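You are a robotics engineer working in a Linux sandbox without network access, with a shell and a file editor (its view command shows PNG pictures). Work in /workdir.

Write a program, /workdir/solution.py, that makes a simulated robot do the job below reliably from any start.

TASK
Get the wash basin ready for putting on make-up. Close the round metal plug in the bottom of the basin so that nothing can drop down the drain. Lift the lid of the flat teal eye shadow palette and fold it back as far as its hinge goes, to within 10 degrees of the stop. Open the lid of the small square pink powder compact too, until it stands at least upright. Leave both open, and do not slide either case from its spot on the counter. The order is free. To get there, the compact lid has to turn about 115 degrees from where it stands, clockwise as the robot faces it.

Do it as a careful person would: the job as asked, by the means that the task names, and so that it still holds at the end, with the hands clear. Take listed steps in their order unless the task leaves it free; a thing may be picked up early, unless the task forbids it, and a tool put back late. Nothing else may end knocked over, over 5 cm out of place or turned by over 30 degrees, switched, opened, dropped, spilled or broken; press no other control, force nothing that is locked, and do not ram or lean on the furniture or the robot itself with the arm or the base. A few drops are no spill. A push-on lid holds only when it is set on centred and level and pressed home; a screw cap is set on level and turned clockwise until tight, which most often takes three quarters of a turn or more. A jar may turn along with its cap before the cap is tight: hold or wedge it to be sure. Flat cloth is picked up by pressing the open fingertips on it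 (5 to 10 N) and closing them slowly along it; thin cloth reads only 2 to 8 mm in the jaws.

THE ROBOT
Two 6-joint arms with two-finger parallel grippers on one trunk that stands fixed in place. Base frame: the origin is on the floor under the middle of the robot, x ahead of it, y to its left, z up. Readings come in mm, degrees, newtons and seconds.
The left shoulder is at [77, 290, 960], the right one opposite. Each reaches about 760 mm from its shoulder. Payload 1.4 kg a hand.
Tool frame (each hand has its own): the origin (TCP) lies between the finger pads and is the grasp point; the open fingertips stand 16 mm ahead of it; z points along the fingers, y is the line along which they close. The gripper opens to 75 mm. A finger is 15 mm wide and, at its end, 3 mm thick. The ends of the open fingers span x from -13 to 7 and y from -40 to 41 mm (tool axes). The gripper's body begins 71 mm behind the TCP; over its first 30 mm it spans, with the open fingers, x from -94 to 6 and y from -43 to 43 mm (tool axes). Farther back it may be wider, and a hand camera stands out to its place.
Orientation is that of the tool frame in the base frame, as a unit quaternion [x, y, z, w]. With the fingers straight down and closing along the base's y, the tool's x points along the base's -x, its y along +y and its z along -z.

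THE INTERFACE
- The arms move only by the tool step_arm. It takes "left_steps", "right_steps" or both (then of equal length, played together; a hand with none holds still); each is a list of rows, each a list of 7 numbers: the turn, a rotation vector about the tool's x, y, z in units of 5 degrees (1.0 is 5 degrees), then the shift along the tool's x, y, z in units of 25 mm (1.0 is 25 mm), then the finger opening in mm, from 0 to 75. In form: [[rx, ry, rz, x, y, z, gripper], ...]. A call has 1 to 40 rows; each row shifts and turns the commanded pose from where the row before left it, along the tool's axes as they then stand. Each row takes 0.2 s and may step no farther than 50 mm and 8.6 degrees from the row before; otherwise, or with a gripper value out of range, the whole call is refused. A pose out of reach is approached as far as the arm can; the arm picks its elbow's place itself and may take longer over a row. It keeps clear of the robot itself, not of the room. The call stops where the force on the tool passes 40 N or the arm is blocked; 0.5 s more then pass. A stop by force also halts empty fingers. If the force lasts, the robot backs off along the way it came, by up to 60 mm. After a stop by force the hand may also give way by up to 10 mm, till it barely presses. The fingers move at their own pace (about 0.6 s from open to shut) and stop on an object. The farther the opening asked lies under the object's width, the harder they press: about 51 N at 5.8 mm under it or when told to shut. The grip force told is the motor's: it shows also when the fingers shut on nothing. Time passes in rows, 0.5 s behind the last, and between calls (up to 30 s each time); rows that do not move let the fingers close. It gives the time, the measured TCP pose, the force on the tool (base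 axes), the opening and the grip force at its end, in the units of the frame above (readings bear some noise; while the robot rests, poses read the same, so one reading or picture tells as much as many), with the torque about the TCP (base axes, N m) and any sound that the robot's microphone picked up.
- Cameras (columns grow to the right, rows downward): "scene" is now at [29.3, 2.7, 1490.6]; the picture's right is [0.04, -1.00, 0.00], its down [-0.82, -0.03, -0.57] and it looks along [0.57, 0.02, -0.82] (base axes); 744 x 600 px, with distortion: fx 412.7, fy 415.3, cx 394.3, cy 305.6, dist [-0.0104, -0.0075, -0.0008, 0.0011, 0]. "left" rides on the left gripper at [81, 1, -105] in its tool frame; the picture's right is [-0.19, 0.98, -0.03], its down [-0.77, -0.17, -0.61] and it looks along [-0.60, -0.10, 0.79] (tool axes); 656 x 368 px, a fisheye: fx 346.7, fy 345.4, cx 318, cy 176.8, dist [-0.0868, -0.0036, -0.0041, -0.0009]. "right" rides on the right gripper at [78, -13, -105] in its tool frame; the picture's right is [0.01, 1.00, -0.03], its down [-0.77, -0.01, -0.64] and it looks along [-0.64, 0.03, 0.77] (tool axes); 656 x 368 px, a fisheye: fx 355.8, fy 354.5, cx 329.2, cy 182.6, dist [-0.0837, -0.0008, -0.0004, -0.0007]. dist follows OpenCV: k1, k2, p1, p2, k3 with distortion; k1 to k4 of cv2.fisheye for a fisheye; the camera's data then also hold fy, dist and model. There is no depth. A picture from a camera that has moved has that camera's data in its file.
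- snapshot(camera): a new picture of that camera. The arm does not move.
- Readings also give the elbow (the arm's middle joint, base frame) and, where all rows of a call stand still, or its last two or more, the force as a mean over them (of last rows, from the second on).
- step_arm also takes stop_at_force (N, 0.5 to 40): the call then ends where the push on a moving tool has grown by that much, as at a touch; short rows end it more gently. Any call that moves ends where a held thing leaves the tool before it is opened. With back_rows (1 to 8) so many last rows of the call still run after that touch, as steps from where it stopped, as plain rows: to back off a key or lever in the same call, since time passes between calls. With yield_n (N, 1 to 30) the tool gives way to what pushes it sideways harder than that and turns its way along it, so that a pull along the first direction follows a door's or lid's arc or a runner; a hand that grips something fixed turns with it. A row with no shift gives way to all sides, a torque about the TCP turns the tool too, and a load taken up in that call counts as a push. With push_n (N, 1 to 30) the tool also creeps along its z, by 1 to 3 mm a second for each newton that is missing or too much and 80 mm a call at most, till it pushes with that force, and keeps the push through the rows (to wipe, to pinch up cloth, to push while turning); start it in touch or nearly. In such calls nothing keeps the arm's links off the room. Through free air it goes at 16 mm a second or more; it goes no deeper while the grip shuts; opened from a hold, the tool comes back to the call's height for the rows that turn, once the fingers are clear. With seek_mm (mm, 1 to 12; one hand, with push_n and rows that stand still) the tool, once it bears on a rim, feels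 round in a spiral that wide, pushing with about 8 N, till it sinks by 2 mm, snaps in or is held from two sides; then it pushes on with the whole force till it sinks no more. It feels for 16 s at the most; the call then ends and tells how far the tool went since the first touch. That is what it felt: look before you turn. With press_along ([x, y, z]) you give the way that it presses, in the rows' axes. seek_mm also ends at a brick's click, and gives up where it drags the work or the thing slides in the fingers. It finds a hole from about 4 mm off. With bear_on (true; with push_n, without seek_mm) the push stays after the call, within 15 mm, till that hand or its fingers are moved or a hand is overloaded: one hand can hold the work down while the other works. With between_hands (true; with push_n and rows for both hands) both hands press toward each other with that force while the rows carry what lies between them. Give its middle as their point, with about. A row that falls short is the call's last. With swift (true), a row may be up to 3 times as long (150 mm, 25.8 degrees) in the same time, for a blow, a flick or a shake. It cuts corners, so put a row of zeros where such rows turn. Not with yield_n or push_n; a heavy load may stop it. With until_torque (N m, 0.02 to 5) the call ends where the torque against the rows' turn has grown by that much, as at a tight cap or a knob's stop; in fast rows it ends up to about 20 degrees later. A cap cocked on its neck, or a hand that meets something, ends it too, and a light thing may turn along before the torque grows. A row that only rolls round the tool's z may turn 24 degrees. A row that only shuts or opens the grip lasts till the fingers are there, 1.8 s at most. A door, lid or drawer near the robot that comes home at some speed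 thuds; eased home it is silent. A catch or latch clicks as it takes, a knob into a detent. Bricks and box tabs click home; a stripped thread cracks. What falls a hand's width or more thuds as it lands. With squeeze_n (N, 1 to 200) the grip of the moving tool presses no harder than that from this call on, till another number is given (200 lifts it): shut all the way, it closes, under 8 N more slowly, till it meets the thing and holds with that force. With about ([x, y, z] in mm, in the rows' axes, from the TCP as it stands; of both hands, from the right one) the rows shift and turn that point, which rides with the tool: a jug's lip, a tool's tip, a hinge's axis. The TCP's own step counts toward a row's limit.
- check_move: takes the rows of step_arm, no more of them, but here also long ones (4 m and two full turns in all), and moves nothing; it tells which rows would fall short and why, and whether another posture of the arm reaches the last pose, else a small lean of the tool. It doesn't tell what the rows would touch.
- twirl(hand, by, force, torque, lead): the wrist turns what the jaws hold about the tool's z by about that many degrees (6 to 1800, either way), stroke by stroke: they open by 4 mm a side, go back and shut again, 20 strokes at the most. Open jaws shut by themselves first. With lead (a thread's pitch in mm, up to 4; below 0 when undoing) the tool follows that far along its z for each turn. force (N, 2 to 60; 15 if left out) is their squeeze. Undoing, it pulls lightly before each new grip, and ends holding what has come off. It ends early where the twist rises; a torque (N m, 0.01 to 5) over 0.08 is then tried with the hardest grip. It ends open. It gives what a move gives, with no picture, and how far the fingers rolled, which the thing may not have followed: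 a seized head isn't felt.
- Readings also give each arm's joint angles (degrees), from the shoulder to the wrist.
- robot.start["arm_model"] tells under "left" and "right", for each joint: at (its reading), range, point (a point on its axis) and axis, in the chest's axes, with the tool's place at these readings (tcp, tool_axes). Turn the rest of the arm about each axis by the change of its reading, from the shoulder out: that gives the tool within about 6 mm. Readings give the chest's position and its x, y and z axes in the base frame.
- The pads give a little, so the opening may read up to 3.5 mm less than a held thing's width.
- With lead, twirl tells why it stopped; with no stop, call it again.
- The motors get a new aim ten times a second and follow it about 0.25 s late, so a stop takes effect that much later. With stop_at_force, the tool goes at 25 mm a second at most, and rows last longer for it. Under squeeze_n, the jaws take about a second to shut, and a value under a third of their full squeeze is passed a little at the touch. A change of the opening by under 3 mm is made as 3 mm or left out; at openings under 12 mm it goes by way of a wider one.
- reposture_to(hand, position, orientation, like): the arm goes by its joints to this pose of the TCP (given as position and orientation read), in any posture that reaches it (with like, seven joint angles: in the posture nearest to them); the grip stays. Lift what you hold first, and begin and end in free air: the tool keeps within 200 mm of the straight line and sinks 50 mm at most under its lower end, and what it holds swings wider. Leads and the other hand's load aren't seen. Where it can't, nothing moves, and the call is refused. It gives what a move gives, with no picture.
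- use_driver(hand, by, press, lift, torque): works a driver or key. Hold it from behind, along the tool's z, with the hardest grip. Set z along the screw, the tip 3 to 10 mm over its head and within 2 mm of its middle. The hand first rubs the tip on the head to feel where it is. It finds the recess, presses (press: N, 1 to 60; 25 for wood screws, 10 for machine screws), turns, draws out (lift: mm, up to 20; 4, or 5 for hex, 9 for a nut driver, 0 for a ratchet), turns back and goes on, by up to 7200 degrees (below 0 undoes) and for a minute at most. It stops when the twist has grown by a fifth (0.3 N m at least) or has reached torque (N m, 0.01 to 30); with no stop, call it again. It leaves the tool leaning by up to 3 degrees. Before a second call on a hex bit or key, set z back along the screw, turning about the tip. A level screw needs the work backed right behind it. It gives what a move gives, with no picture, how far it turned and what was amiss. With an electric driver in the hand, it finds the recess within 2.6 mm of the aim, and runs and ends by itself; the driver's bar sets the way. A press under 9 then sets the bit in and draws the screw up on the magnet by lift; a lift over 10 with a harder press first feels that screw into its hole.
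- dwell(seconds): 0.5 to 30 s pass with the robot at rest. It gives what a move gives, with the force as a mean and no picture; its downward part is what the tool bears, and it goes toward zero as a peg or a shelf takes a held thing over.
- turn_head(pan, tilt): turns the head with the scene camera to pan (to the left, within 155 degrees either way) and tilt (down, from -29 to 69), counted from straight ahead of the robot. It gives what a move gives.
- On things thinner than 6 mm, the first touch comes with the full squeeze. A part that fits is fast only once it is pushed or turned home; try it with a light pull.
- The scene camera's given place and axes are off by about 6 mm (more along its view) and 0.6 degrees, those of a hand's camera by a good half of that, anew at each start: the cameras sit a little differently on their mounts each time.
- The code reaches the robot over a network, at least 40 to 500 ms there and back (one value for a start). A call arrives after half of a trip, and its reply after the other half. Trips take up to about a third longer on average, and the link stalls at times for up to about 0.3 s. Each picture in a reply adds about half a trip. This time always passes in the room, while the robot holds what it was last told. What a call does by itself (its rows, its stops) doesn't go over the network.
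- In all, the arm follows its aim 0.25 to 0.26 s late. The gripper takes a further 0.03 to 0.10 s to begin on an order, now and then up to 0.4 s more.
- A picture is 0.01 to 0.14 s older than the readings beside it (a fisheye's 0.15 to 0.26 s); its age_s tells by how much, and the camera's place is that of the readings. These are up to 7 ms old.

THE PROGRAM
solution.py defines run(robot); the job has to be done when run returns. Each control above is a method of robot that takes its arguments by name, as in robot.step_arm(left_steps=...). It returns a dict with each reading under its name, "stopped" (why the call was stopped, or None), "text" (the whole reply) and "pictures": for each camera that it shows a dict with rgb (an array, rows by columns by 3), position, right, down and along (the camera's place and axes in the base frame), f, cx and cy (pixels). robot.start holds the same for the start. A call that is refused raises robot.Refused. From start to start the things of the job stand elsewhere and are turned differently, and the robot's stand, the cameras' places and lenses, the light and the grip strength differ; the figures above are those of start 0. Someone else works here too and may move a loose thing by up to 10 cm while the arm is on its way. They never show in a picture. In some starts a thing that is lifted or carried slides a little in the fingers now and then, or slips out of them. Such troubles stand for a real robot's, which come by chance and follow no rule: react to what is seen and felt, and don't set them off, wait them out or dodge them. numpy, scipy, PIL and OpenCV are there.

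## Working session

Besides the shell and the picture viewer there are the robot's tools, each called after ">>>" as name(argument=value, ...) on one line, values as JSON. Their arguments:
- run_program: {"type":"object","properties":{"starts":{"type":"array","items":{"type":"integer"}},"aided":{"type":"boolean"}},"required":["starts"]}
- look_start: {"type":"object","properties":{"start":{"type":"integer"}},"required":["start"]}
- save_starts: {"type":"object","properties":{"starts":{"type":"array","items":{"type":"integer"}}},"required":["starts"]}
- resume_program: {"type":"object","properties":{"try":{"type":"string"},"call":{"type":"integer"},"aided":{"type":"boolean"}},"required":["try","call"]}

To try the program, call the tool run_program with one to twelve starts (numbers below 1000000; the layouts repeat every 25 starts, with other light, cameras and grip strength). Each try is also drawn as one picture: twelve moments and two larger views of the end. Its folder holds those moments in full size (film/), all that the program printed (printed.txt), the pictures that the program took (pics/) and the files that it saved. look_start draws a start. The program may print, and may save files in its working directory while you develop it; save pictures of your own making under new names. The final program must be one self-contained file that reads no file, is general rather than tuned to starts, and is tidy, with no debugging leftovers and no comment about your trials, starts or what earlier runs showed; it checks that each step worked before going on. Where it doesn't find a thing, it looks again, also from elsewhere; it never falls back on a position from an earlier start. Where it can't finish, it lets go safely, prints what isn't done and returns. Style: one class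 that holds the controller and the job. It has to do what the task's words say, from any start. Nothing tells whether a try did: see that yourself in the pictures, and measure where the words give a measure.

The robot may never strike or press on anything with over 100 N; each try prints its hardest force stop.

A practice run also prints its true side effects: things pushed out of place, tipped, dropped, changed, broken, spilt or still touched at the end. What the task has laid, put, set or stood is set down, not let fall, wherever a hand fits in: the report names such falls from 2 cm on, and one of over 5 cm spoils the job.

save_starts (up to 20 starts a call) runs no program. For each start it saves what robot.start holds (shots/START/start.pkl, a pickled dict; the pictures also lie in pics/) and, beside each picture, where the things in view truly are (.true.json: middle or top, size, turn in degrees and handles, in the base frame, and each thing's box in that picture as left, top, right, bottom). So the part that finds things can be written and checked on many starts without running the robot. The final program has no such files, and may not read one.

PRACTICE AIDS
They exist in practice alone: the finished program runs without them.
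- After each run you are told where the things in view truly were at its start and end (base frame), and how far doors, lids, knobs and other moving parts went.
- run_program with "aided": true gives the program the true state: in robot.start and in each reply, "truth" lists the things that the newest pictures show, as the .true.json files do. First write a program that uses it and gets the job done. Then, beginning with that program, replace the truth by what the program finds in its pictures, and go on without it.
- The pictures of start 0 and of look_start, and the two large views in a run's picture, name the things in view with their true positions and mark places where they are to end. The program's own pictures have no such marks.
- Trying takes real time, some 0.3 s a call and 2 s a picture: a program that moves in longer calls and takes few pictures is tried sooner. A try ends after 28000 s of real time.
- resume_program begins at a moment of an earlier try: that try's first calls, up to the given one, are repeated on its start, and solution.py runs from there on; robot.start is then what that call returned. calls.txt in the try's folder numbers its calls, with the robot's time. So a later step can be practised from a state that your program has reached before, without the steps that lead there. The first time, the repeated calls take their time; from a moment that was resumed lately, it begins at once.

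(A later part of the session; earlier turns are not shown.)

```bash
cd /workdir; dev/tr 094 | grep '^==\|SEEN\|Trying\|Not done\|TEXT\|^AT' | grep -v 'out of reach, appr' | uniq | cut -c1-130 | grep -v "SEEN compact"; sed -n '/MARK palette/,$p' runs/094_start130/track.txt | cut -c1-100 | sed 's/ k1.0[0-9]* L0//; s/ 75.0 -*0.0//; s/  */ /g'
```

```text
== runs/094_start114 297 504.6 s step_arm
SEEN palette lid 117 [ 7. -2.] -1.0 true 115 off [ 7. -2.  0.] yaw -1
== runs/094_start124 435 880.0 s step_arm
AT [0. 0.] 0.0 true -0 off [0. 0. 0.] yaw 0
AT [  3. -11.] 2.0 true -0 off [  3. -12.   0.] yaw 2
AT [-14. -15.] 22.0 true -0 off [-16. -15.   1.] yaw 21
Trying again, as the right hand has missed the palette.
SEEN palette lid 117 [ 6. -0.] -1.0 true 115 off [ 8. -1. -1.] yaw -1
== runs/094_start129 332 532.7 s step_arm
SEEN palette lid 117 [4. 0.] 3.0 true 115 off [ 3. -2.  0.] yaw -0
== runs/094_start130 263 435.9 s step_arm
AT [0. 0.] 0.0 true -0 off [0. 0. 0.] yaw 0
Trying again: opening the palette, as the palette is nowhere to be seen.
Not done: opening the palette, as the left camera has lost the palette.
Trying again: putting the shut palette straight, as the palette is nowhere to be seen.
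Not done: putting the shut palette straight, as the palette is nowhere to be seen.
== runs/094_start139 305 549.2 s step_arm
SEEN palette lid 117 [3. 2.] -1.0 true 115 off [3. 2. 0.] yaw -1
== runs/094_start148 368 652.5 s step_arm
AT [0. 0.] 0.0 true -0 off [0. 0. 0.] yaw 0
AT [27.  2.] -20.0 true -0 off [27.  3.  0.] yaw -20
AT [-3.  8.] -41.0 true -0 off [-4.  8.  0.] yaw -41
Not done: opening the palette, as the palette is too wide for the jaws and tips under them.
AT [ -9. -11.] -51.0 true -0 off [-10. -11.   1.] yaw -52
AT [-20.  -5.] -36.0 true -0 off [-21.  -5.   0.] yaw -37
MARK palette 145 244.1
148 l sup 0.80 [-72.8 29.1 74.2] y [ -5 42 -39]
AT [0. 0.] 0.0 true -0 off [0. 0. 0.] yaw 0
 PLAN 69 cost 81 [68. 20.] to [-12. -25.] 46.0
AT [0. 0.] 0.0 true -0 off [0. 0. 0.] yaw 0
 PLAN -59 cost 82 [-68. 20.] to [-5. 11.] -20.0
152 l sup 0.50 [90.3 71.3 69.4] y [ 23 -26 46]
155 l sup 0.42 [89.3 52.3 59.2] y [ 22 -27 46] 0.0 -0.0
158 l sup 0.29 [85.1 31.5 46.2] y [ 23 -27 45] 0.0 -0.0
162 l sup 0.36 [81.2 20.2 35.2] y [ 23 -27 45] 0.0 -0.0
166 l sup 0.41 [80.4 20.4 20.8] y [ 23 -25 46] 0.0 -0.0
170 l sup 0.35 [80. 20.7 20.7] y [ 23 -24 47] 0.0 -0.0
Trying again: opening the palette, as the palette is nowhere to be seen.
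MARK palette 192 336.2
Trying again: opening the palette, as the palette is nowhere to be seen.
MARK palette 205 351.4
208 r sup 0.95 k0.894 L0 [-52.5 64.5 149.4] y [ 44 -27 24]
TAKE palette left [-42. 1. 11.] [-82.9 -7.8 -55.4] score 1.0
Not done: opening the palette, as the left camera has lost the palette.
Trying again: putting the shut palette straight, as the palette is nowhere to be seen.
Trying again: putting the shut palette straight, as the palette is nowhere to be seen.
Not done: putting the shut palette straight, as the palette is nowhere to be seen.
```

```bash
cd /workdir && ls && ls src && wc -l src/*.py && cat src/mk && ls runs | tail -5
```

```text
dev
pics
runs
shots
solution.py
src
start0
a_head.py
b_view.py
b_ways.py
c_robot.py
d_job.py
dbg.py
e_case.py
f_plug.py
final.py
g_run.py
mk
  164 src/a_head.py
  369 src/b_view.py
  166 src/b_ways.py
  267 src/c_robot.py
   94 src/d_job.py
   87 src/dbg.py
  297 src/e_case.py
   54 src/f_plug.py
    5 src/final.py
  212 src/g_run.py
 1715 total
#!/bin/sh
# mk job [run mark]
cd /workdir; python src/final.py /tmp/final.py; cat /tmp/final.py src/dbg.py dev/$1.py > solution.py
[ -n "$2" ] && python - $2 $3 <<'P'
import sys,glob,pickle
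d=glob.glob('/workdir/runs/%s*'%sys.argv[1])[0]
t,s=pickle.load(open(d+'/log.pkl','rb'))['marks'][sys.argv[2]]
open('/workdir/solution.py','a').write('\nRESUME=%r\nFROM=%r\n'%(s,sys.argv[2]))
print(d,'call',[l.split()[0] for l in open(d+'/calls.txt') if l.split()[0].isdigit() and abs(float(l.split()[1])-t)<.06])
P
python dev/lint.py solution.py; exit 0
094_start124
094_start129
094_start130
094_start139
094_start148
```

```bash
cd /workdir && cat src/g_run.py
```

```text
    # ---- turning the palette

    def pushing_rotations(self, case, step):
        """Turns of the tool, in the base frame, with the fingers slanting down toward a case."""
        angles = list(product(range(-30, 31, step), range(110, 161, 5), range(-90, 91, 15)))
        toward = axes(Z, case.frame[:3, 3] - shoulder(self.nearer_hand(case)))
        return toward @ Rotation.from_euler("ZYZ", angles, degrees=True).as_matrix()

    def turning_plan(self, case, spot, degrees, ease):
        """The cost and the first of up to three pushes that turn the palette by an angle and keep it on its spot."""
        def stray(before, frame):
            left = apply(inverse(self.room) @ frame, corners)[:, 1]
            out, way = np.linalg.norm(frame[:2, 3] - [spot[:2], before[:2, 3]], axis=1)
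            crowding = max(0, left.max() - SIDE_WALL) + 2 * max(0, 240 - left.mean())
            return 0.2 * way + max(0, out - 18) ** 2 / 8 + crowding

        corners = np.r_[CASE_SIZE[case.kind], 0] * case.scale / 2 * list(product((-1, 1), (-1, 1), [0]))
        away = unit((spot - shoulder(self.nearer_hand(case)))[:2])
        pushes, plans = [push for sixths in range(1, 7) for push in rim_pushes(case, degrees * sixths / 6)], []
        for push, point in product(pushes, self.slipped):
            push.cost += 30 * (np.linalg.norm(push.point - point) < 8)
        for plan in (plan for count in (1, 2, 3) for plan in product(pushes, repeat=count)):
            if abs(sum(push.degrees for push in plan) - degrees) < 0.1:
                frames = list(accumulate([case.frame] + [push.motion for push in plan], np.matmul))
                offset = frames[-1][:2, 3] - spot[:2]
                cost = sum(map(stray, frames, frames[1:])) + sum(push.cost for push in plan)
                plans.append((cost + 0.4 * np.linalg.norm(offset) + max(0, offset @ away), plan, frames))
        best = (np.inf, None)
        for cost, plan, frames in sorted(plans, key=lambda item: item[0]):
            for push, *ends in zip(plan, frames, frames[1:]):
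                for frame in ends:
                    if cost < min(best[0], 120):
                        beyond = max(0, frame[:2, :3] @ push.outward @ away)
                        tip = apply(frame, push.point + push.outward * (5 + 12 * beyond))
                        cost += 0.4 * max(0, 15 - ease(*(tip[:2] / 8).round() * 8))
            if cost < min(best[0], 120):
                best = cost, plan[0]
        return best

    def shove(self, case, angles):
        """Makes the first push toward the easiest of these turns. Returns the palette and the turn's sense."""
        @cache
        def ease(x, y):
            pokes = [side_push(rotation, 6, LID_TOP * Z, ORIGIN, []) for rotation in self.pushing_rotations(case, 30)]
            return self.best_grip(pose([x, y, spot[2]]), pokes, [hand]).score

        hand, spot = self.nearer_hand(case), self.homes.get(case.kind, case).frame[:3, 3]
        plans = [self.turning_plan(case, spot, angle, ease) for angle in angles]
        _, push = min(plans, key=lambda plan: plan[0], default=(0, None))
        if push is None:
            return case, 0
        motions = [turn(Z, angle, push.pivot) for angle in np.linspace(0, push.degrees, 5)[1:]]
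        ways = product(case.frame[:3, :3].T @ self.pushing_rotations(case, 15), (6, 11))
        grip = self.best_grip(case.frame, [side_push(*way, push.point, push.outward, motions) for way in ways], [hand])
        frame = self.approach(case, grip).frame
        for tool in grip.later:
            self.settle(hand, frame @ tool, tries=2, within=3, mm=4)
        self.move(hand, self.tool(hand), pose(45 * Z) @ self.tool(hand), mm=8)
        self.withdraw(hand)
        self.travel(hand, PARKED)
        turned = self.spot_again(case)
        if twist(inverse(case.frame) @ turned.frame)[2] / push.degrees < 0.4:
            self.slipped.append(push.point)
        return turned, np.sign(push.degrees)

    def swivel(self, case):
        """Turns the palette on its spot if the jaws can't get across it as it lies. Returns it as it then lies."""
        def score(frame):
            return self.best_grip(frame, grips, [self.nearer_hand(case)]).score

        grips, spot, senses = self.lifting_grips(case), self.homes.get(case.kind, case).frame[:3, 3], (1, -1)
        for count in range(11):
            if case.kind == "compact" or not any(senses) or score(case.frame) > (-8 - 1.5 * count if count else -22):
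                break
            home = pose(spot, case.frame[:3, :3])
            goals = [max((score(home @ turn(Z, sense * angle)) - angle, sense * (angle + 4))
                         for angle in range(10, 91, 5)) for sense in senses]
            case, *senses = self.shove(case, [angle for worth, angle in goals if worth > -100])
        return case

    def swivel_back(self, kind):
        """Turns a palette that has stayed shut back to the way it lay."""
        case = self.inspect(kind)
        for _ in range(10):
            angle = twist(inverse(case.frame) @ self.homes[kind].frame)[2]
            if abs(angle) < 10:
                return
            case, sense = self.shove(case, [angle])
            if not sense:
                break
        raise RuntimeError("the fingers don't get it round")

    # ---- the job

    def pick_up(self, kind):
        """Lifts a shut case. Returns the grip for setting it down again and its spot as that arm reads it."""
        case = self.swivel(self.inspect(kind))
        home = self.off_wall(self.homes.get(kind, case)).frame
        lifting, setting = max(([self.best_grip(case.frame, self.lifting_grips(case), [hand]),
                                 self.best_grip(home, self.setting_grips(case), [hand])] for hand in HANDS),
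                               key=lambda pair: pair[0].score + pair[1].score)
        if setting.score == -np.inf:
            raise RuntimeError("no hand could set it down open")
        spot = self.take(case, lifting)
        self.lift(lifting.hand)
        return setting, spot @ inverse(case.frame) @ home

    def straighten(self, case, grip, error):
        """Lifts the open case by its lid and sets it on its spot anew."""
        self.take(case, grip)
        spot = self.carried(grip.hand).frame @ nudge(0.8 * np.r_[error[:3, 3], twist(error)])
        self.lift(grip.hand, 20 + STOP - case.lid)
        self.review(grip.hand, swing=30)
        self.set_down(grip.hand, spot, case.lid + TIPPED / 2)

    def spread(self, hand, stroke):
        """Parts and shuts the fingers; the lower tip presses down in place while the upper one makes the stroke."""
        start = self.aim[hand]
        for share in np.linspace(0, 1, 7):
            self.opening[hand] = share * np.linalg.norm(stroke)
            self.move(hand, self.loaded(hand, pose(share / 2 * stroke) @ start, -2 * Z), mm=5)
        self.opening[hand] = 0.0
        self.move(hand, *[pose(stroke / 2) @ start] * 3, mm=8)

    def fold_back(self, case):
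        """Turns the half-open lid farther back, with the fingers between it and the base."""
        grip = self.best_grip(case.frame, self.folding_grips(case))
        case, hand = self.approach(case, grip), grip.hand
        if grip.stroke is None:
            for tool in grip.later:
                self.settle(hand, case.frame @ tool, tries=2, within=2, mm=4)
        else:
            self.spread(hand, case.frame[:3, :3] @ grip.stroke)
        self.exits[hand] = unit(EYE - TIP) + 0.7 * lid_swing(case, STOP / 2)[:3, 1] @ grip.frame[:3, :3]
        self.withdraw(hand)
        self.grip(hand, 50)
        self.lids[case.kind] = self.track(hand, with_lid(case, STOP - 2), 1.5 * NEAR, least=0, any_lid=True).lid

    def open_case(self, kind):
        for attempt in range(6):
            if self.lids.get(kind, 0) < NEARLY_SHUT:
                setting, spot = self.pick_up(kind)
                self.open_in_hands(setting)
                self.set_down(setting.hand, spot, setting.lid)
            home = self.off_wall(self.homes[kind])
            case = self.from_above(changed(home, lid=self.lids[kind]))
            error, self.lids[kind] = inverse(case.frame) @ home.frame, case.lid
            astray = max(np.linalg.norm(error[:2, 3]), abs(twist(error)[2]))
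            if case.lid < NEARLY_SHUT:
                continue
            grip = self.best_grip(case.frame, [face_grip(case, *place, case.lid) for place in self.lid_places(case)])
            if astray > 14 + attempt and grip.score > -60:
                self.straighten(case, grip, error)
            elif astray > 22:
                raise RuntimeError("it stands off its spot")
            elif case.lid < OPEN_ENOUGH[kind]:
                self.fold_back(case)
            else:
                return
        raise RuntimeError("it doesn't stay wide open on its spot")

    def lay_down(self, hand):
        """Lays a case that can't be opened on its spot, else in the bowl, in whatever way the hand can."""
        held = self.held[hand]
        home = self.homes[held.kind].frame
        bowl = [apply(self.room, [-22, y, 15 - bowl_depth([-22, y])]) for y in (0, -70, -110, -140)]
        places = [home] + [pose(point, home[:3, :3]) for point in bowl]
        yaws = sorted(range(-180, 180, 15), key=abs)
        for dip, place, tilt, yaw in product((0, 45, -45), places, (0, 180, 60, -60, 120, -120), yaws):
            frame = place @ turn(Z, yaw) @ turn(Y, dip) @ turn(X, tilt)
            frame[2, 3] += place[2, 3] + 10 - case_spheres(changed(held, frame=frame))[:, 2].min()
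            postures = [joints_for(hand, pose(height * Z) @ frame @ inverse(held.frame)) for height in (0, 50)]
            if all(self.slack(q) > 6 and self.clearance(hand, q) > 15 for q in postures):
                return self.set_down(hand, frame, held.lid)
        raise RuntimeError(f"there is no place to lay the {held.kind} down")

    def clear_hands(self):
        """Lets go and parks the arms. Of two hands that hold a case, the one on the lid lays it down."""
        order = {hand: 1 + (held.grip.part != "base") for hand, held in self.held.items()}
        for hand in sorted(HANDS, key=lambda side: order.get(side, 0)):
            if list(self.held) == [hand]:
                self.lay_down(hand)
            self.release(hand)
            self.travel(hand, PARKED)

    def attempt(self, name, step, *arguments):
        """Tries a step up to three times and leaves the hands clear. Tells whether it is done."""
        self.tries_left = 3
        while self.tries_left:
            self.tries_left -= 1
            try:
                try:
                    step(*arguments)
                finally:
                    self.clear_hands()
                return True
            except Exception as trouble:
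                print(f"{'Trying again' if self.tries_left else 'Not done'}: {name}, as {trouble}.")
        return False

    def work(self):
        if self.attempt("finding the plug and the cases, and so the whole job", self.survey):
            self.attempt("closing the plug", self.close_plug)
            for kind in ("compact", "palette"):
                self.attempt(f"opening the {kind}", self.open_case, kind)
            if "palette" in self.homes and self.lids.get("palette", 0) < NEARLY_SHUT:
                self.attempt("putting the shut palette straight", self.swivel_back, "palette")


def run(robot):
    Basin(robot).work()
```

```bash
cd /workdir && cat src/a_head.py src/b_ways.py
```

```text
"""Closes the basin's plug and opens the eye shadow palette and the powder compact.

Lengths are in mm, angles in degrees, poses are 4 x 4 matrices. A case's frame lies in the middle
of its underside: x along the hinge, y toward the tab, z up.
"""
from functools import cache
from itertools import accumulate, product
from types import SimpleNamespace

import cv2
import numpy as np
from scipy.optimize import least_squares
from scipy.spatial.transform import Rotation

X, Y, Z = np.eye(3)
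ORIGIN = np.zeros(3)

# The robot.
HANDS = ("left", "right")
OTHER = {"left": "right", "right": "left"}
MIRROR = {"left": -1, "right": 1}
JOINT_RANGE = np.array([[-148, 173], [-88, 118], [2, 175], [-88, 88], [2, 178], [-118, 118]], float)
STRAIGHT_ELBOW = 13.8
JOINT_PLAY = np.array([0.17, 0.75, 0.18, 0.1, 0.06, 0.15])  # half the dead band that friction makes
JOINT_STIFFNESS = np.array([80, 80, 80, 10, 10, 10]) * 1000.0  # N mm per radian
MOST_LEAD = np.array([1.8, 2.6, 3, 2.8, 2, 2])
PARKED = np.array([12, -32, 97, 10, 70, 0.0])
TIP, EYE = np.array([0, 0, 16.0]), np.array([85, 0, -108.0])
# Spheres (x, y, z, radius) round the gripper's body, the wrist and the camera, in the tool frame.
HAND_SPHERES = np.array([[x, y, z, 14] for x, z in ((-76, -72), (-8, -48), (-16, -76)) for y in (-46, 46)]
                        + [[-44, 0, -122, 32], [-44, 0, -166, 42], [42, 0, -112, 16], [*EYE, 22]], float)
FINGER_SPHERES = np.array([[x, y, z, r] for x, z, r in ((-3, 2, 14), (-22, -32, 24)) for y in (-38, 38)], float)
SHUT_FINGERS = np.array([[x, y * (3 + back / 10), 16 - back]
                         for back in range(0, 40, 2) for x in (6, -5 - 0.92 * back) for y in (-1, 1)])
FINGER_SHAPE = np.array([[6, 0, 16], [-5, 0, 16], [-85, 0, -71], [6, 0, -71.0]])
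WRIST_TO_TOOL = np.array([[0, 0, 1, 166.3], [0, 1, 0, 0], [-1, 0, 0, -44], [0, 0, 0, 1]])

# The cases at their nominal size.
CASE_SIZE = {"palette": (130, 70), "compact": (60, 55)}
SHADED_RIM = {"palette": 1.033, "compact": 1.0}  # from afar, the dark sides hardly count to the size
BASE_TOP, HINGE_HEIGHT, LID_TOP, TAB_LENGTH = 11, 11.7, 19, 3
NEARLY_SHUT, AJAR, STOP = 18, 60, 115  # angles of a lid
OPEN_ENOUGH = {"palette": 108, "compact": 94}
TIPPED = 4  # how far an open case leans back as it is set down
TIGHT = 73.2  # from this span on, the open jaws go over a case only when they are square to it
DRAG_RADIUS = 46  # how far from the palette's middle the counter's friction acts

# How far a case's place, turn and lid may be from where they are expected.
FAR = np.diag([15, 15, 15, 4, 4, 4, 5])
NEAR = np.diag([4, 4, 4, 1.5, 1.5, 1.5, 1.5])
ON_COUNTER = np.diag([12, 12, 0, 0, 0, 6, 5])

# The wash stand.
USUAL_COUNTER_HEIGHT, PLUG_DEPTH, PLUG_TRAVEL, FLANGE_RADIUS, CAP_RADIUS = 800, 113, 14, 28.3, 17.9
SIDE_WALL = 346  # to the left of the plug


# ---- geometry

def changed(thing, **news):
    return SimpleNamespace(**{**vars(thing), **news})


def unit(v):
    return np.asarray(v, float) / np.linalg.norm(v, axis=-1, keepdims=True)


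def pose(position=ORIGIN, rotation=np.eye(3)):
    result = np.eye(4)
    result[:3, :3], result[:3, 3] = rotation, position
    return result


def turn(axis, degrees, about=ORIGIN):
    rotation = Rotation.from_rotvec(unit(axis) * np.radians(degrees)).as_matrix()
    return pose(about - rotation @ about, rotation)


def axes(z, x):
    """Rotation with this z axis and an x axis as near as can be to the one given."""
    z = unit(z)
    x = unit(x - z * (x @ z))
    return np.column_stack([x, np.cross(z, x), z])


def apply(frame, points):
    return np.asarray(points, float) @ frame[:3, :3].T + frame[:3, 3]


def inverse(frame):
    return pose(-frame[:3, :3].T @ frame[:3, 3], frame[:3, :3].T)


def twist(frame):
    """The rotation vector of a pose, in degrees."""
    return np.degrees(Rotation.from_matrix(frame[:3, :3]).as_rotvec())


def nudge(x, about=ORIGIN):
    """Pose that turns by the rotation vector x[3:6] about a point and shifts by x[:3]."""
    rotation = Rotation.from_rotvec(np.radians(x[3:6])).as_matrix()
    return pose(x[:3] + about - rotation @ about, rotation)


def spin(index, radians):
    """Rotation about the x, y or z axis."""
    c, s = np.cos(radians), np.sin(radians)
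    i, j = (index + 1) % 3, (index + 2) % 3
    result = np.eye(3)
    result[i, i], result[j, j], result[j, i], result[i, j] = c, c, s, -s
    return result


def from_box(points, low, high):
    return np.linalg.norm(np.maximum(0, np.maximum(np.subtract(low, points), points - high)), axis=-1)


def sphere_gap(first, second):
    return (np.linalg.norm(first[0][:, None] - second[0], axis=-1) - first[1][:, None] - second[1]).min()


# ---- the arms

def shoulder(hand):
    return np.array([60, -300 * MIRROR[hand], 960.0])


def chain(hand, joints):
    """Forward kinematics: the tool's pose, and a point on and the axis of each joint."""
    s, q = MIRROR[hand], np.radians(joints)
    links = (([0, 0, 0], 2, s, 0), ([20, 0, 0], 1, 1, 0), ([0, 0, 264], 1, 1, np.pi / 2),
             ([245, 0, 60], 1, 1, 0), ([74, 0, 0], 2, -s, np.pi / 2), ([0, 0, 0], 0, s, 0))
    point, rotation, points, directions = shoulder(hand), np.eye(3), [], []
    for angle, (offset, index, sign, zero) in zip(q, links):
        point = point + rotation @ offset
        points.append(point)
        directions.append(sign * rotation[:, index])
        rotation = rotation @ spin(index, sign * (angle - zero))
    return pose(point, rotation) @ WRIST_TO_TOOL, np.array(points), np.array(directions)


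def joints_for(hand, tool):
    """Inverse kinematics; the farther a pose lies out of reach, the more the elbow comes out overstretched."""
    s, wrist = MIRROR[hand], tool @ inverse(WRIST_TO_TOOL)
    w = wrist[:3, 3] - shoulder(hand)
    yaw = np.arctan2(w[1], w[0])
    local = spin(2, -yaw) @ wrist[:3, :3]
    pitch, swing = np.arctan2(-local[2, 0], local[0, 0]), np.arcsin(np.clip(local[1, 0], -1, 1))
    rest = (spin(1, pitch) @ spin(2, swing)).T @ local
    out, up = np.hypot(w[0], w[1]) - 20 - 74 * np.cos(pitch), w[2] + 74 * np.sin(pitch)
    upper, fore = 264, np.hypot(245, 60)
    cosine = (out ** 2 + up ** 2 - upper ** 2 - fore ** 2) / (2 * upper * fore)
    bend = np.arccos(max(cosine, -1)) if cosine < 1 else -min(np.arccosh(cosine), 1.5)
    lift = np.arctan2(out, up) - np.arctan2(fore * np.sin(bend), upper + fore * np.cos(bend))
    elbow = bend + np.arctan2(60, 245)
    return np.degrees([s * yaw, lift, elbow, pitch - lift - elbow + np.pi / 2, np.pi / 2 - s * swing,
                       s * np.arctan2(rest[2, 1], rest[1, 1])])


def jacobian(hand, joints, point):
    """Motion of a tool point (mm per radian) and turn of the tool, for each joint."""
    tool, points, directions = chain(hand, joints)
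    return np.vstack([np.cross(directions, apply(tool, point) - points).T, directions.T])



# ---- grips and pushes, in a case's frame

def bowl_depth(places):
    """How far the bowl lies below the counter at places that are counted from the plug."""
    return PLUG_DEPTH * np.maximum(0, 1 - ((np.subtract(places, [-22, 10]) / [130, 200]) ** 2).sum(-1)) ** 0.75


def case_spheres(case):
    """Spheres (x, y, z, radius) that cover a case."""
    x, y = np.divide(CASE_SIZE[case.kind], 2) - 12
    base = np.array(list(product(np.linspace(-x, x, 4), (-y, y), [10]))) * case.scale
    return np.c_[apply(case.frame, np.vstack([base, apply(lid_swing(case, case.lid), base)])), np.full(16, 18)]


def finger_gap(first, second):
    """Distance between the fingers of two tool poses, as seen along the case's depth."""
    if abs(first[:3, 1] @ second[:3, 1]) < 0.5:
        return np.inf
    shapes = [apply(tool, FINGER_SHAPE)[:, [0, 2]] for tool in (first, second)]
    normals = unit(np.vstack([np.roll(shape, 1, 0) - shape for shape in shapes])) @ [[0, 1], [-1, 0]]
    a, b = (shape @ normals.T for shape in shapes)
    return np.maximum(a.min(0) - b.max(0), b.min(0) - a.max(0)).max()


def astride(point, lean, side, up=1, across=Y):
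    """Tool pose with the jaws across a level axis and the deepest corner of the fingertips at a point's height."""
    along = np.cross(across, Z)
    rotation = axes(np.sin(np.radians(lean)) * along - up * np.cos(np.radians(lean)) * Z, side * along)
    return pose(point - rotation @ TIP + up * 5.5 * abs(rotation[2, 0]) * Z, rotation)


def edge_grip(case, x, lean, side, depth, up=1, roll=0, across=Y):
    """A pinch on two opposite edges of the shut case, from above (up = 1) or from below.

    With a roll above 0 the rear finger reaches deeper; depth is that of the other one. Where the
    jaws barely fit, the way brings the deeper finger to its edge first.
    """
    length = CASE_SIZE[case.kind] @ across[:2]
    span = length + TAB_LENGTH * (up > 0 and abs(x) < 5) * across[1]
    spare, along, lead = 75 - span * case.scale, np.cross(across, Z), -1 if roll < 0 else 1
    full = depth + span * np.sin(np.radians(abs(roll)))
    edge = case.scale * (length / 2 if lead > 0 else span - length / 2)

    def stage(sunk, gap, tilt):
        tip = x * along - lead * (edge + gap) * across + (LID_TOP * case.scale * (up > 0) - up * sunk) * Z
        return turn(along, up * tilt, tip) @ astride(tip + 37.5 * lead * across, lean, side, up, across)

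    way = [stage(-14, spare / 2, roll), stage(full, spare / 2, roll)]
    if spare < 12:
        way[:1] = [stage(-10, 6, 11 * lead), stage(8, 6, 11 * lead), stage(8, -1.5, 11 * lead),
                   stage(max(full, 10), -1.5, roll)]
    if span * case.scale > TIGHT:
        way[3:] = [stage(3.5 + 1.3 * tilt, -2.5, tilt * lead) for tilt in (6, 3.5, 1.5)]
        way += [stage(6, -1.5, 0), stage(min(full, 9), 0, 0)]
    tab = apply(inverse(way[-1]), list(product((-7.5, 7.5), [0], (13, 17))))[:, [0, 2]].tolist()
    finger = np.float32(FINGER_SHAPE[:, [0, 2]])
    grazes = span == length and max(cv2.pointPolygonTest(finger, corner, True) for corner in tab) > -4
    part = lid_swing(case, case.lid * (up > 0))
    return SimpleNamespace(way=part @ way, frame=part @ way[-1], later=[], normal=up * part[:3, 2], rise=25, span=span,
                           opening=75, part="lid" if up > 0 else "base", lid=case.lid,
                           cost=0.1 * abs(lean) + 0.15 * abs(x) + 100 * grazes * across[1])


def face_grip(case, x, lean, side, lid):
    """A pinch on both faces of the lid when it stands at this angle."""
    front = CASE_SIZE[case.kind][1] * case.scale / 2
    edge = lid_swing(case, lid) @ pose([x, front, (HINGE_HEIGHT + LID_TOP) * case.scale / 2], spin(0, -np.pi / 2))
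    way = [edge @ astride(-0.7 * front * Z, lean, side) @ pose(back * unit(EYE - TIP)) for back in (25, 0)]
    return SimpleNamespace(way=way, frame=way[-1], later=[], normal=edge[:3, 2], rise=-10, span=LID_TOP - HINGE_HEIGHT,
                           opening=40, part="faces", lid=lid, place=(x, lean, side),
                           cost=0.1 * abs(lean) + 0.3 * abs(x))


def clamped(held, swing):
    """A case in the tool's frame with its lid flat between the jaws, and the changes still open to it."""
    lid = lid_swing(held, held.lid)
    normal = (held.frame @ lid)[:3, 2]
    frame = nudge(np.r_[ORIGIN, np.degrees(np.cross(normal, Y) * np.sign(normal[1]))]) @ held.frame
    frame[1, 3] -= apply(frame @ lid, Z * (HINGE_HEIGHT + LID_TOP) * held.scale / 2)[1]

    def about(axis, point):
        return np.r_[np.radians(np.cross(axis, Z * BASE_TOP - point)), axis]

    pinch, spread = inverse(frame)[:3, 3], np.zeros((7, 7))
    spread[:3, :3] = lid[:3, :3] * [3, 3, 0.7]
    spread[:6, 3:6] = np.transpose([about(axis, pinch) for axis in (lid[:3, :3] * [0.5, 0.5, 2]).T])
    spread[:, 6] = np.r_[about(-swing * X, hinge(held)), swing]
    return changed(held, frame=frame), spread


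def standing(case, stance, droop):
    """The motion that stands the case's lid at an angle to the counter, the base hanging down to its front edge."""
    front = Y * CASE_SIZE[case.kind][1] * case.scale / 2
    return turn(X, -droop, front) @ lid_swing(case, stance + droop - case.lid)


def in_gap(case, place, stance, radius, angle):
    """The tool with its fingers at an angle to the base and their tips at a radius and angle from the hinge."""
    rotation = face_grip(case, *place, stance).frame[:3, :3]
    return pose(apply(lid_swing(case, angle), hinge(case) + [place[0], radius, 0]), rotation) @ pose(-TIP)


def lid_spread(case, place, stance):
    """Shut fingertips that come down on the base. As they part, one turns the lid and the other holds the base."""
    depth = CASE_SIZE[case.kind][1] * case.scale
    end, slant = np.radians([STOP + 2 if case.kind == "palette" else STOP - 3, stance])
    sides = np.cos([end - slant, slant]) / np.sin(end)
    span = min(80, (depth - 9) / sides.max())
    out, apart = span * sides[0], spin(0, slant)[:, 2]
    way = [in_gap(case, place, stance, *at)
           for at in ((depth + 18, case.lid / 2), (out + 12, min(25, case.lid / 2)), (out, 0))]
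    frame = way[2] = pose(3 * apart + (1.5 + 5.5 * abs(way[2][2, 0])) * Z) @ way[2]
    stroke = (span - 6) * apart
    return SimpleNamespace(way=way, frame=frame, later=[pose(stroke / 2) @ frame], stroke=stroke,
                           normal=Z, rise=15, opening=0, span=0, part="none",
                           cost=0.4 * abs(place[0]) + 0.1 * abs(place[1]) + 0.7 * abs(stance - 56))


def lid_push(case, place, stance):
    """Shut fingertips that push the lid back near its edge, while its own weight keeps the base down."""
    lever = CASE_SIZE[case.kind][1] * case.scale - 14
    frame, *later = (in_gap(case, place, stance + (STOP - angle) / 4, lever, angle)
                     for angle in np.linspace(case.lid - 13, STOP + 2, 7))
    outside = in_gap(case, place, stance + (STOP + 13 - case.lid) / 4, lever + 32, case.lid / 2)
    return SimpleNamespace(way=[outside, frame], frame=frame, later=later, stroke=None,
                           normal=Z, rise=15, opening=0, span=0, part="none",
                           cost=0.8 * abs(place[0]) + 0.1 * abs(place[1]) + 0.2 * stance + 120)


def rim_pushes(case, degrees):
    """Pushes on the sides of a shut case that turn it by an angle, each about the pivot that friction gives it."""
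    half = np.r_[CASE_SIZE[case.kind], 0] * case.scale / 2
    for (normal, share, rub), side in product(((Y, 0.8, 0), (Y, 0.55, 0.3), (Y, 0.3, 0.3), (X, 0.55, 0.85)), (1, -1)):
        outward, along = side * normal, np.sign(degrees) * side * np.cross(Z, normal)
        point, force = half * (outward + share * along) + LID_TOP * case.scale * Z, rub * along - outward
        pivot = np.cross(Z, force) * DRAG_RADIUS ** 2 / np.cross(point, force)[2]
        yield SimpleNamespace(point=point, outward=outward, pivot=pivot, degrees=degrees,
                              motion=turn(Z, degrees, pivot), cost=4 + 15 * rub ** 2)


def side_push(rotation, depth, point, outward, motions):
    """Shut fingertips that come down beside a point of the lid's rim and follow it through the case's motions."""
    fingers = SHUT_FINGERS @ rotation.T
    lowest = fingers[fingers[:, 2].argmin()]
    low = fingers[fingers[:, 2] < lowest[2] + depth - 1]
    touch = low[(low @ outward).argmin()]
    frame = pose(point - [*touch[:2], lowest[2] + depth], rotation)
    before, slant = pose((2 + depth / 3) * outward) @ frame, np.degrees(np.arccos(rotation[2] @ unit(EYE - TIP)))
    later = [pose(apply(motion, point) - point) @ frame for motion in motions]
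    return SimpleNamespace(way=[pose((depth + 12) * Z) @ before, before], frame=before, later=later,
                           normal=Z, rise=20, opening=0, span=0, part="none",
                           cost=0.3 * (lowest - touch) @ outward + 12 - depth + 0.05 * slant + 3 * max(0, slant - 72))


def stand_off(case, grip):
    """The pose before a grip's way in from which the camera sees the whole case, the fingers well clear of it."""
    start = grip.way[0]
    shifts = np.array(list(product(range(-60, 161, 10), [0], range(-160, 1, 10))), float)
    shifts = shifts[shifts @ start[:3, :3].T @ grip.normal >= grip.rise]
    points = apply(inverse(start), case_spheres(changed(case, frame=np.eye(4)))[:, :3]) - shifts[:, None]
    bearings = np.degrees(np.arctan2(EYE[0] - points[..., 0], points[..., 2] - EYE[2]))
    hidden = np.maximum(0, np.abs(bearings - 38) - 18).mean(1)
    near = np.maximum(0, 65 - np.linalg.norm((points - TIP)[..., ::2], axis=-1).min(1))
    return start @ pose(shifts[np.argmin(40 * hidden + 10 * near + np.linalg.norm(shifts, axis=1))])
```

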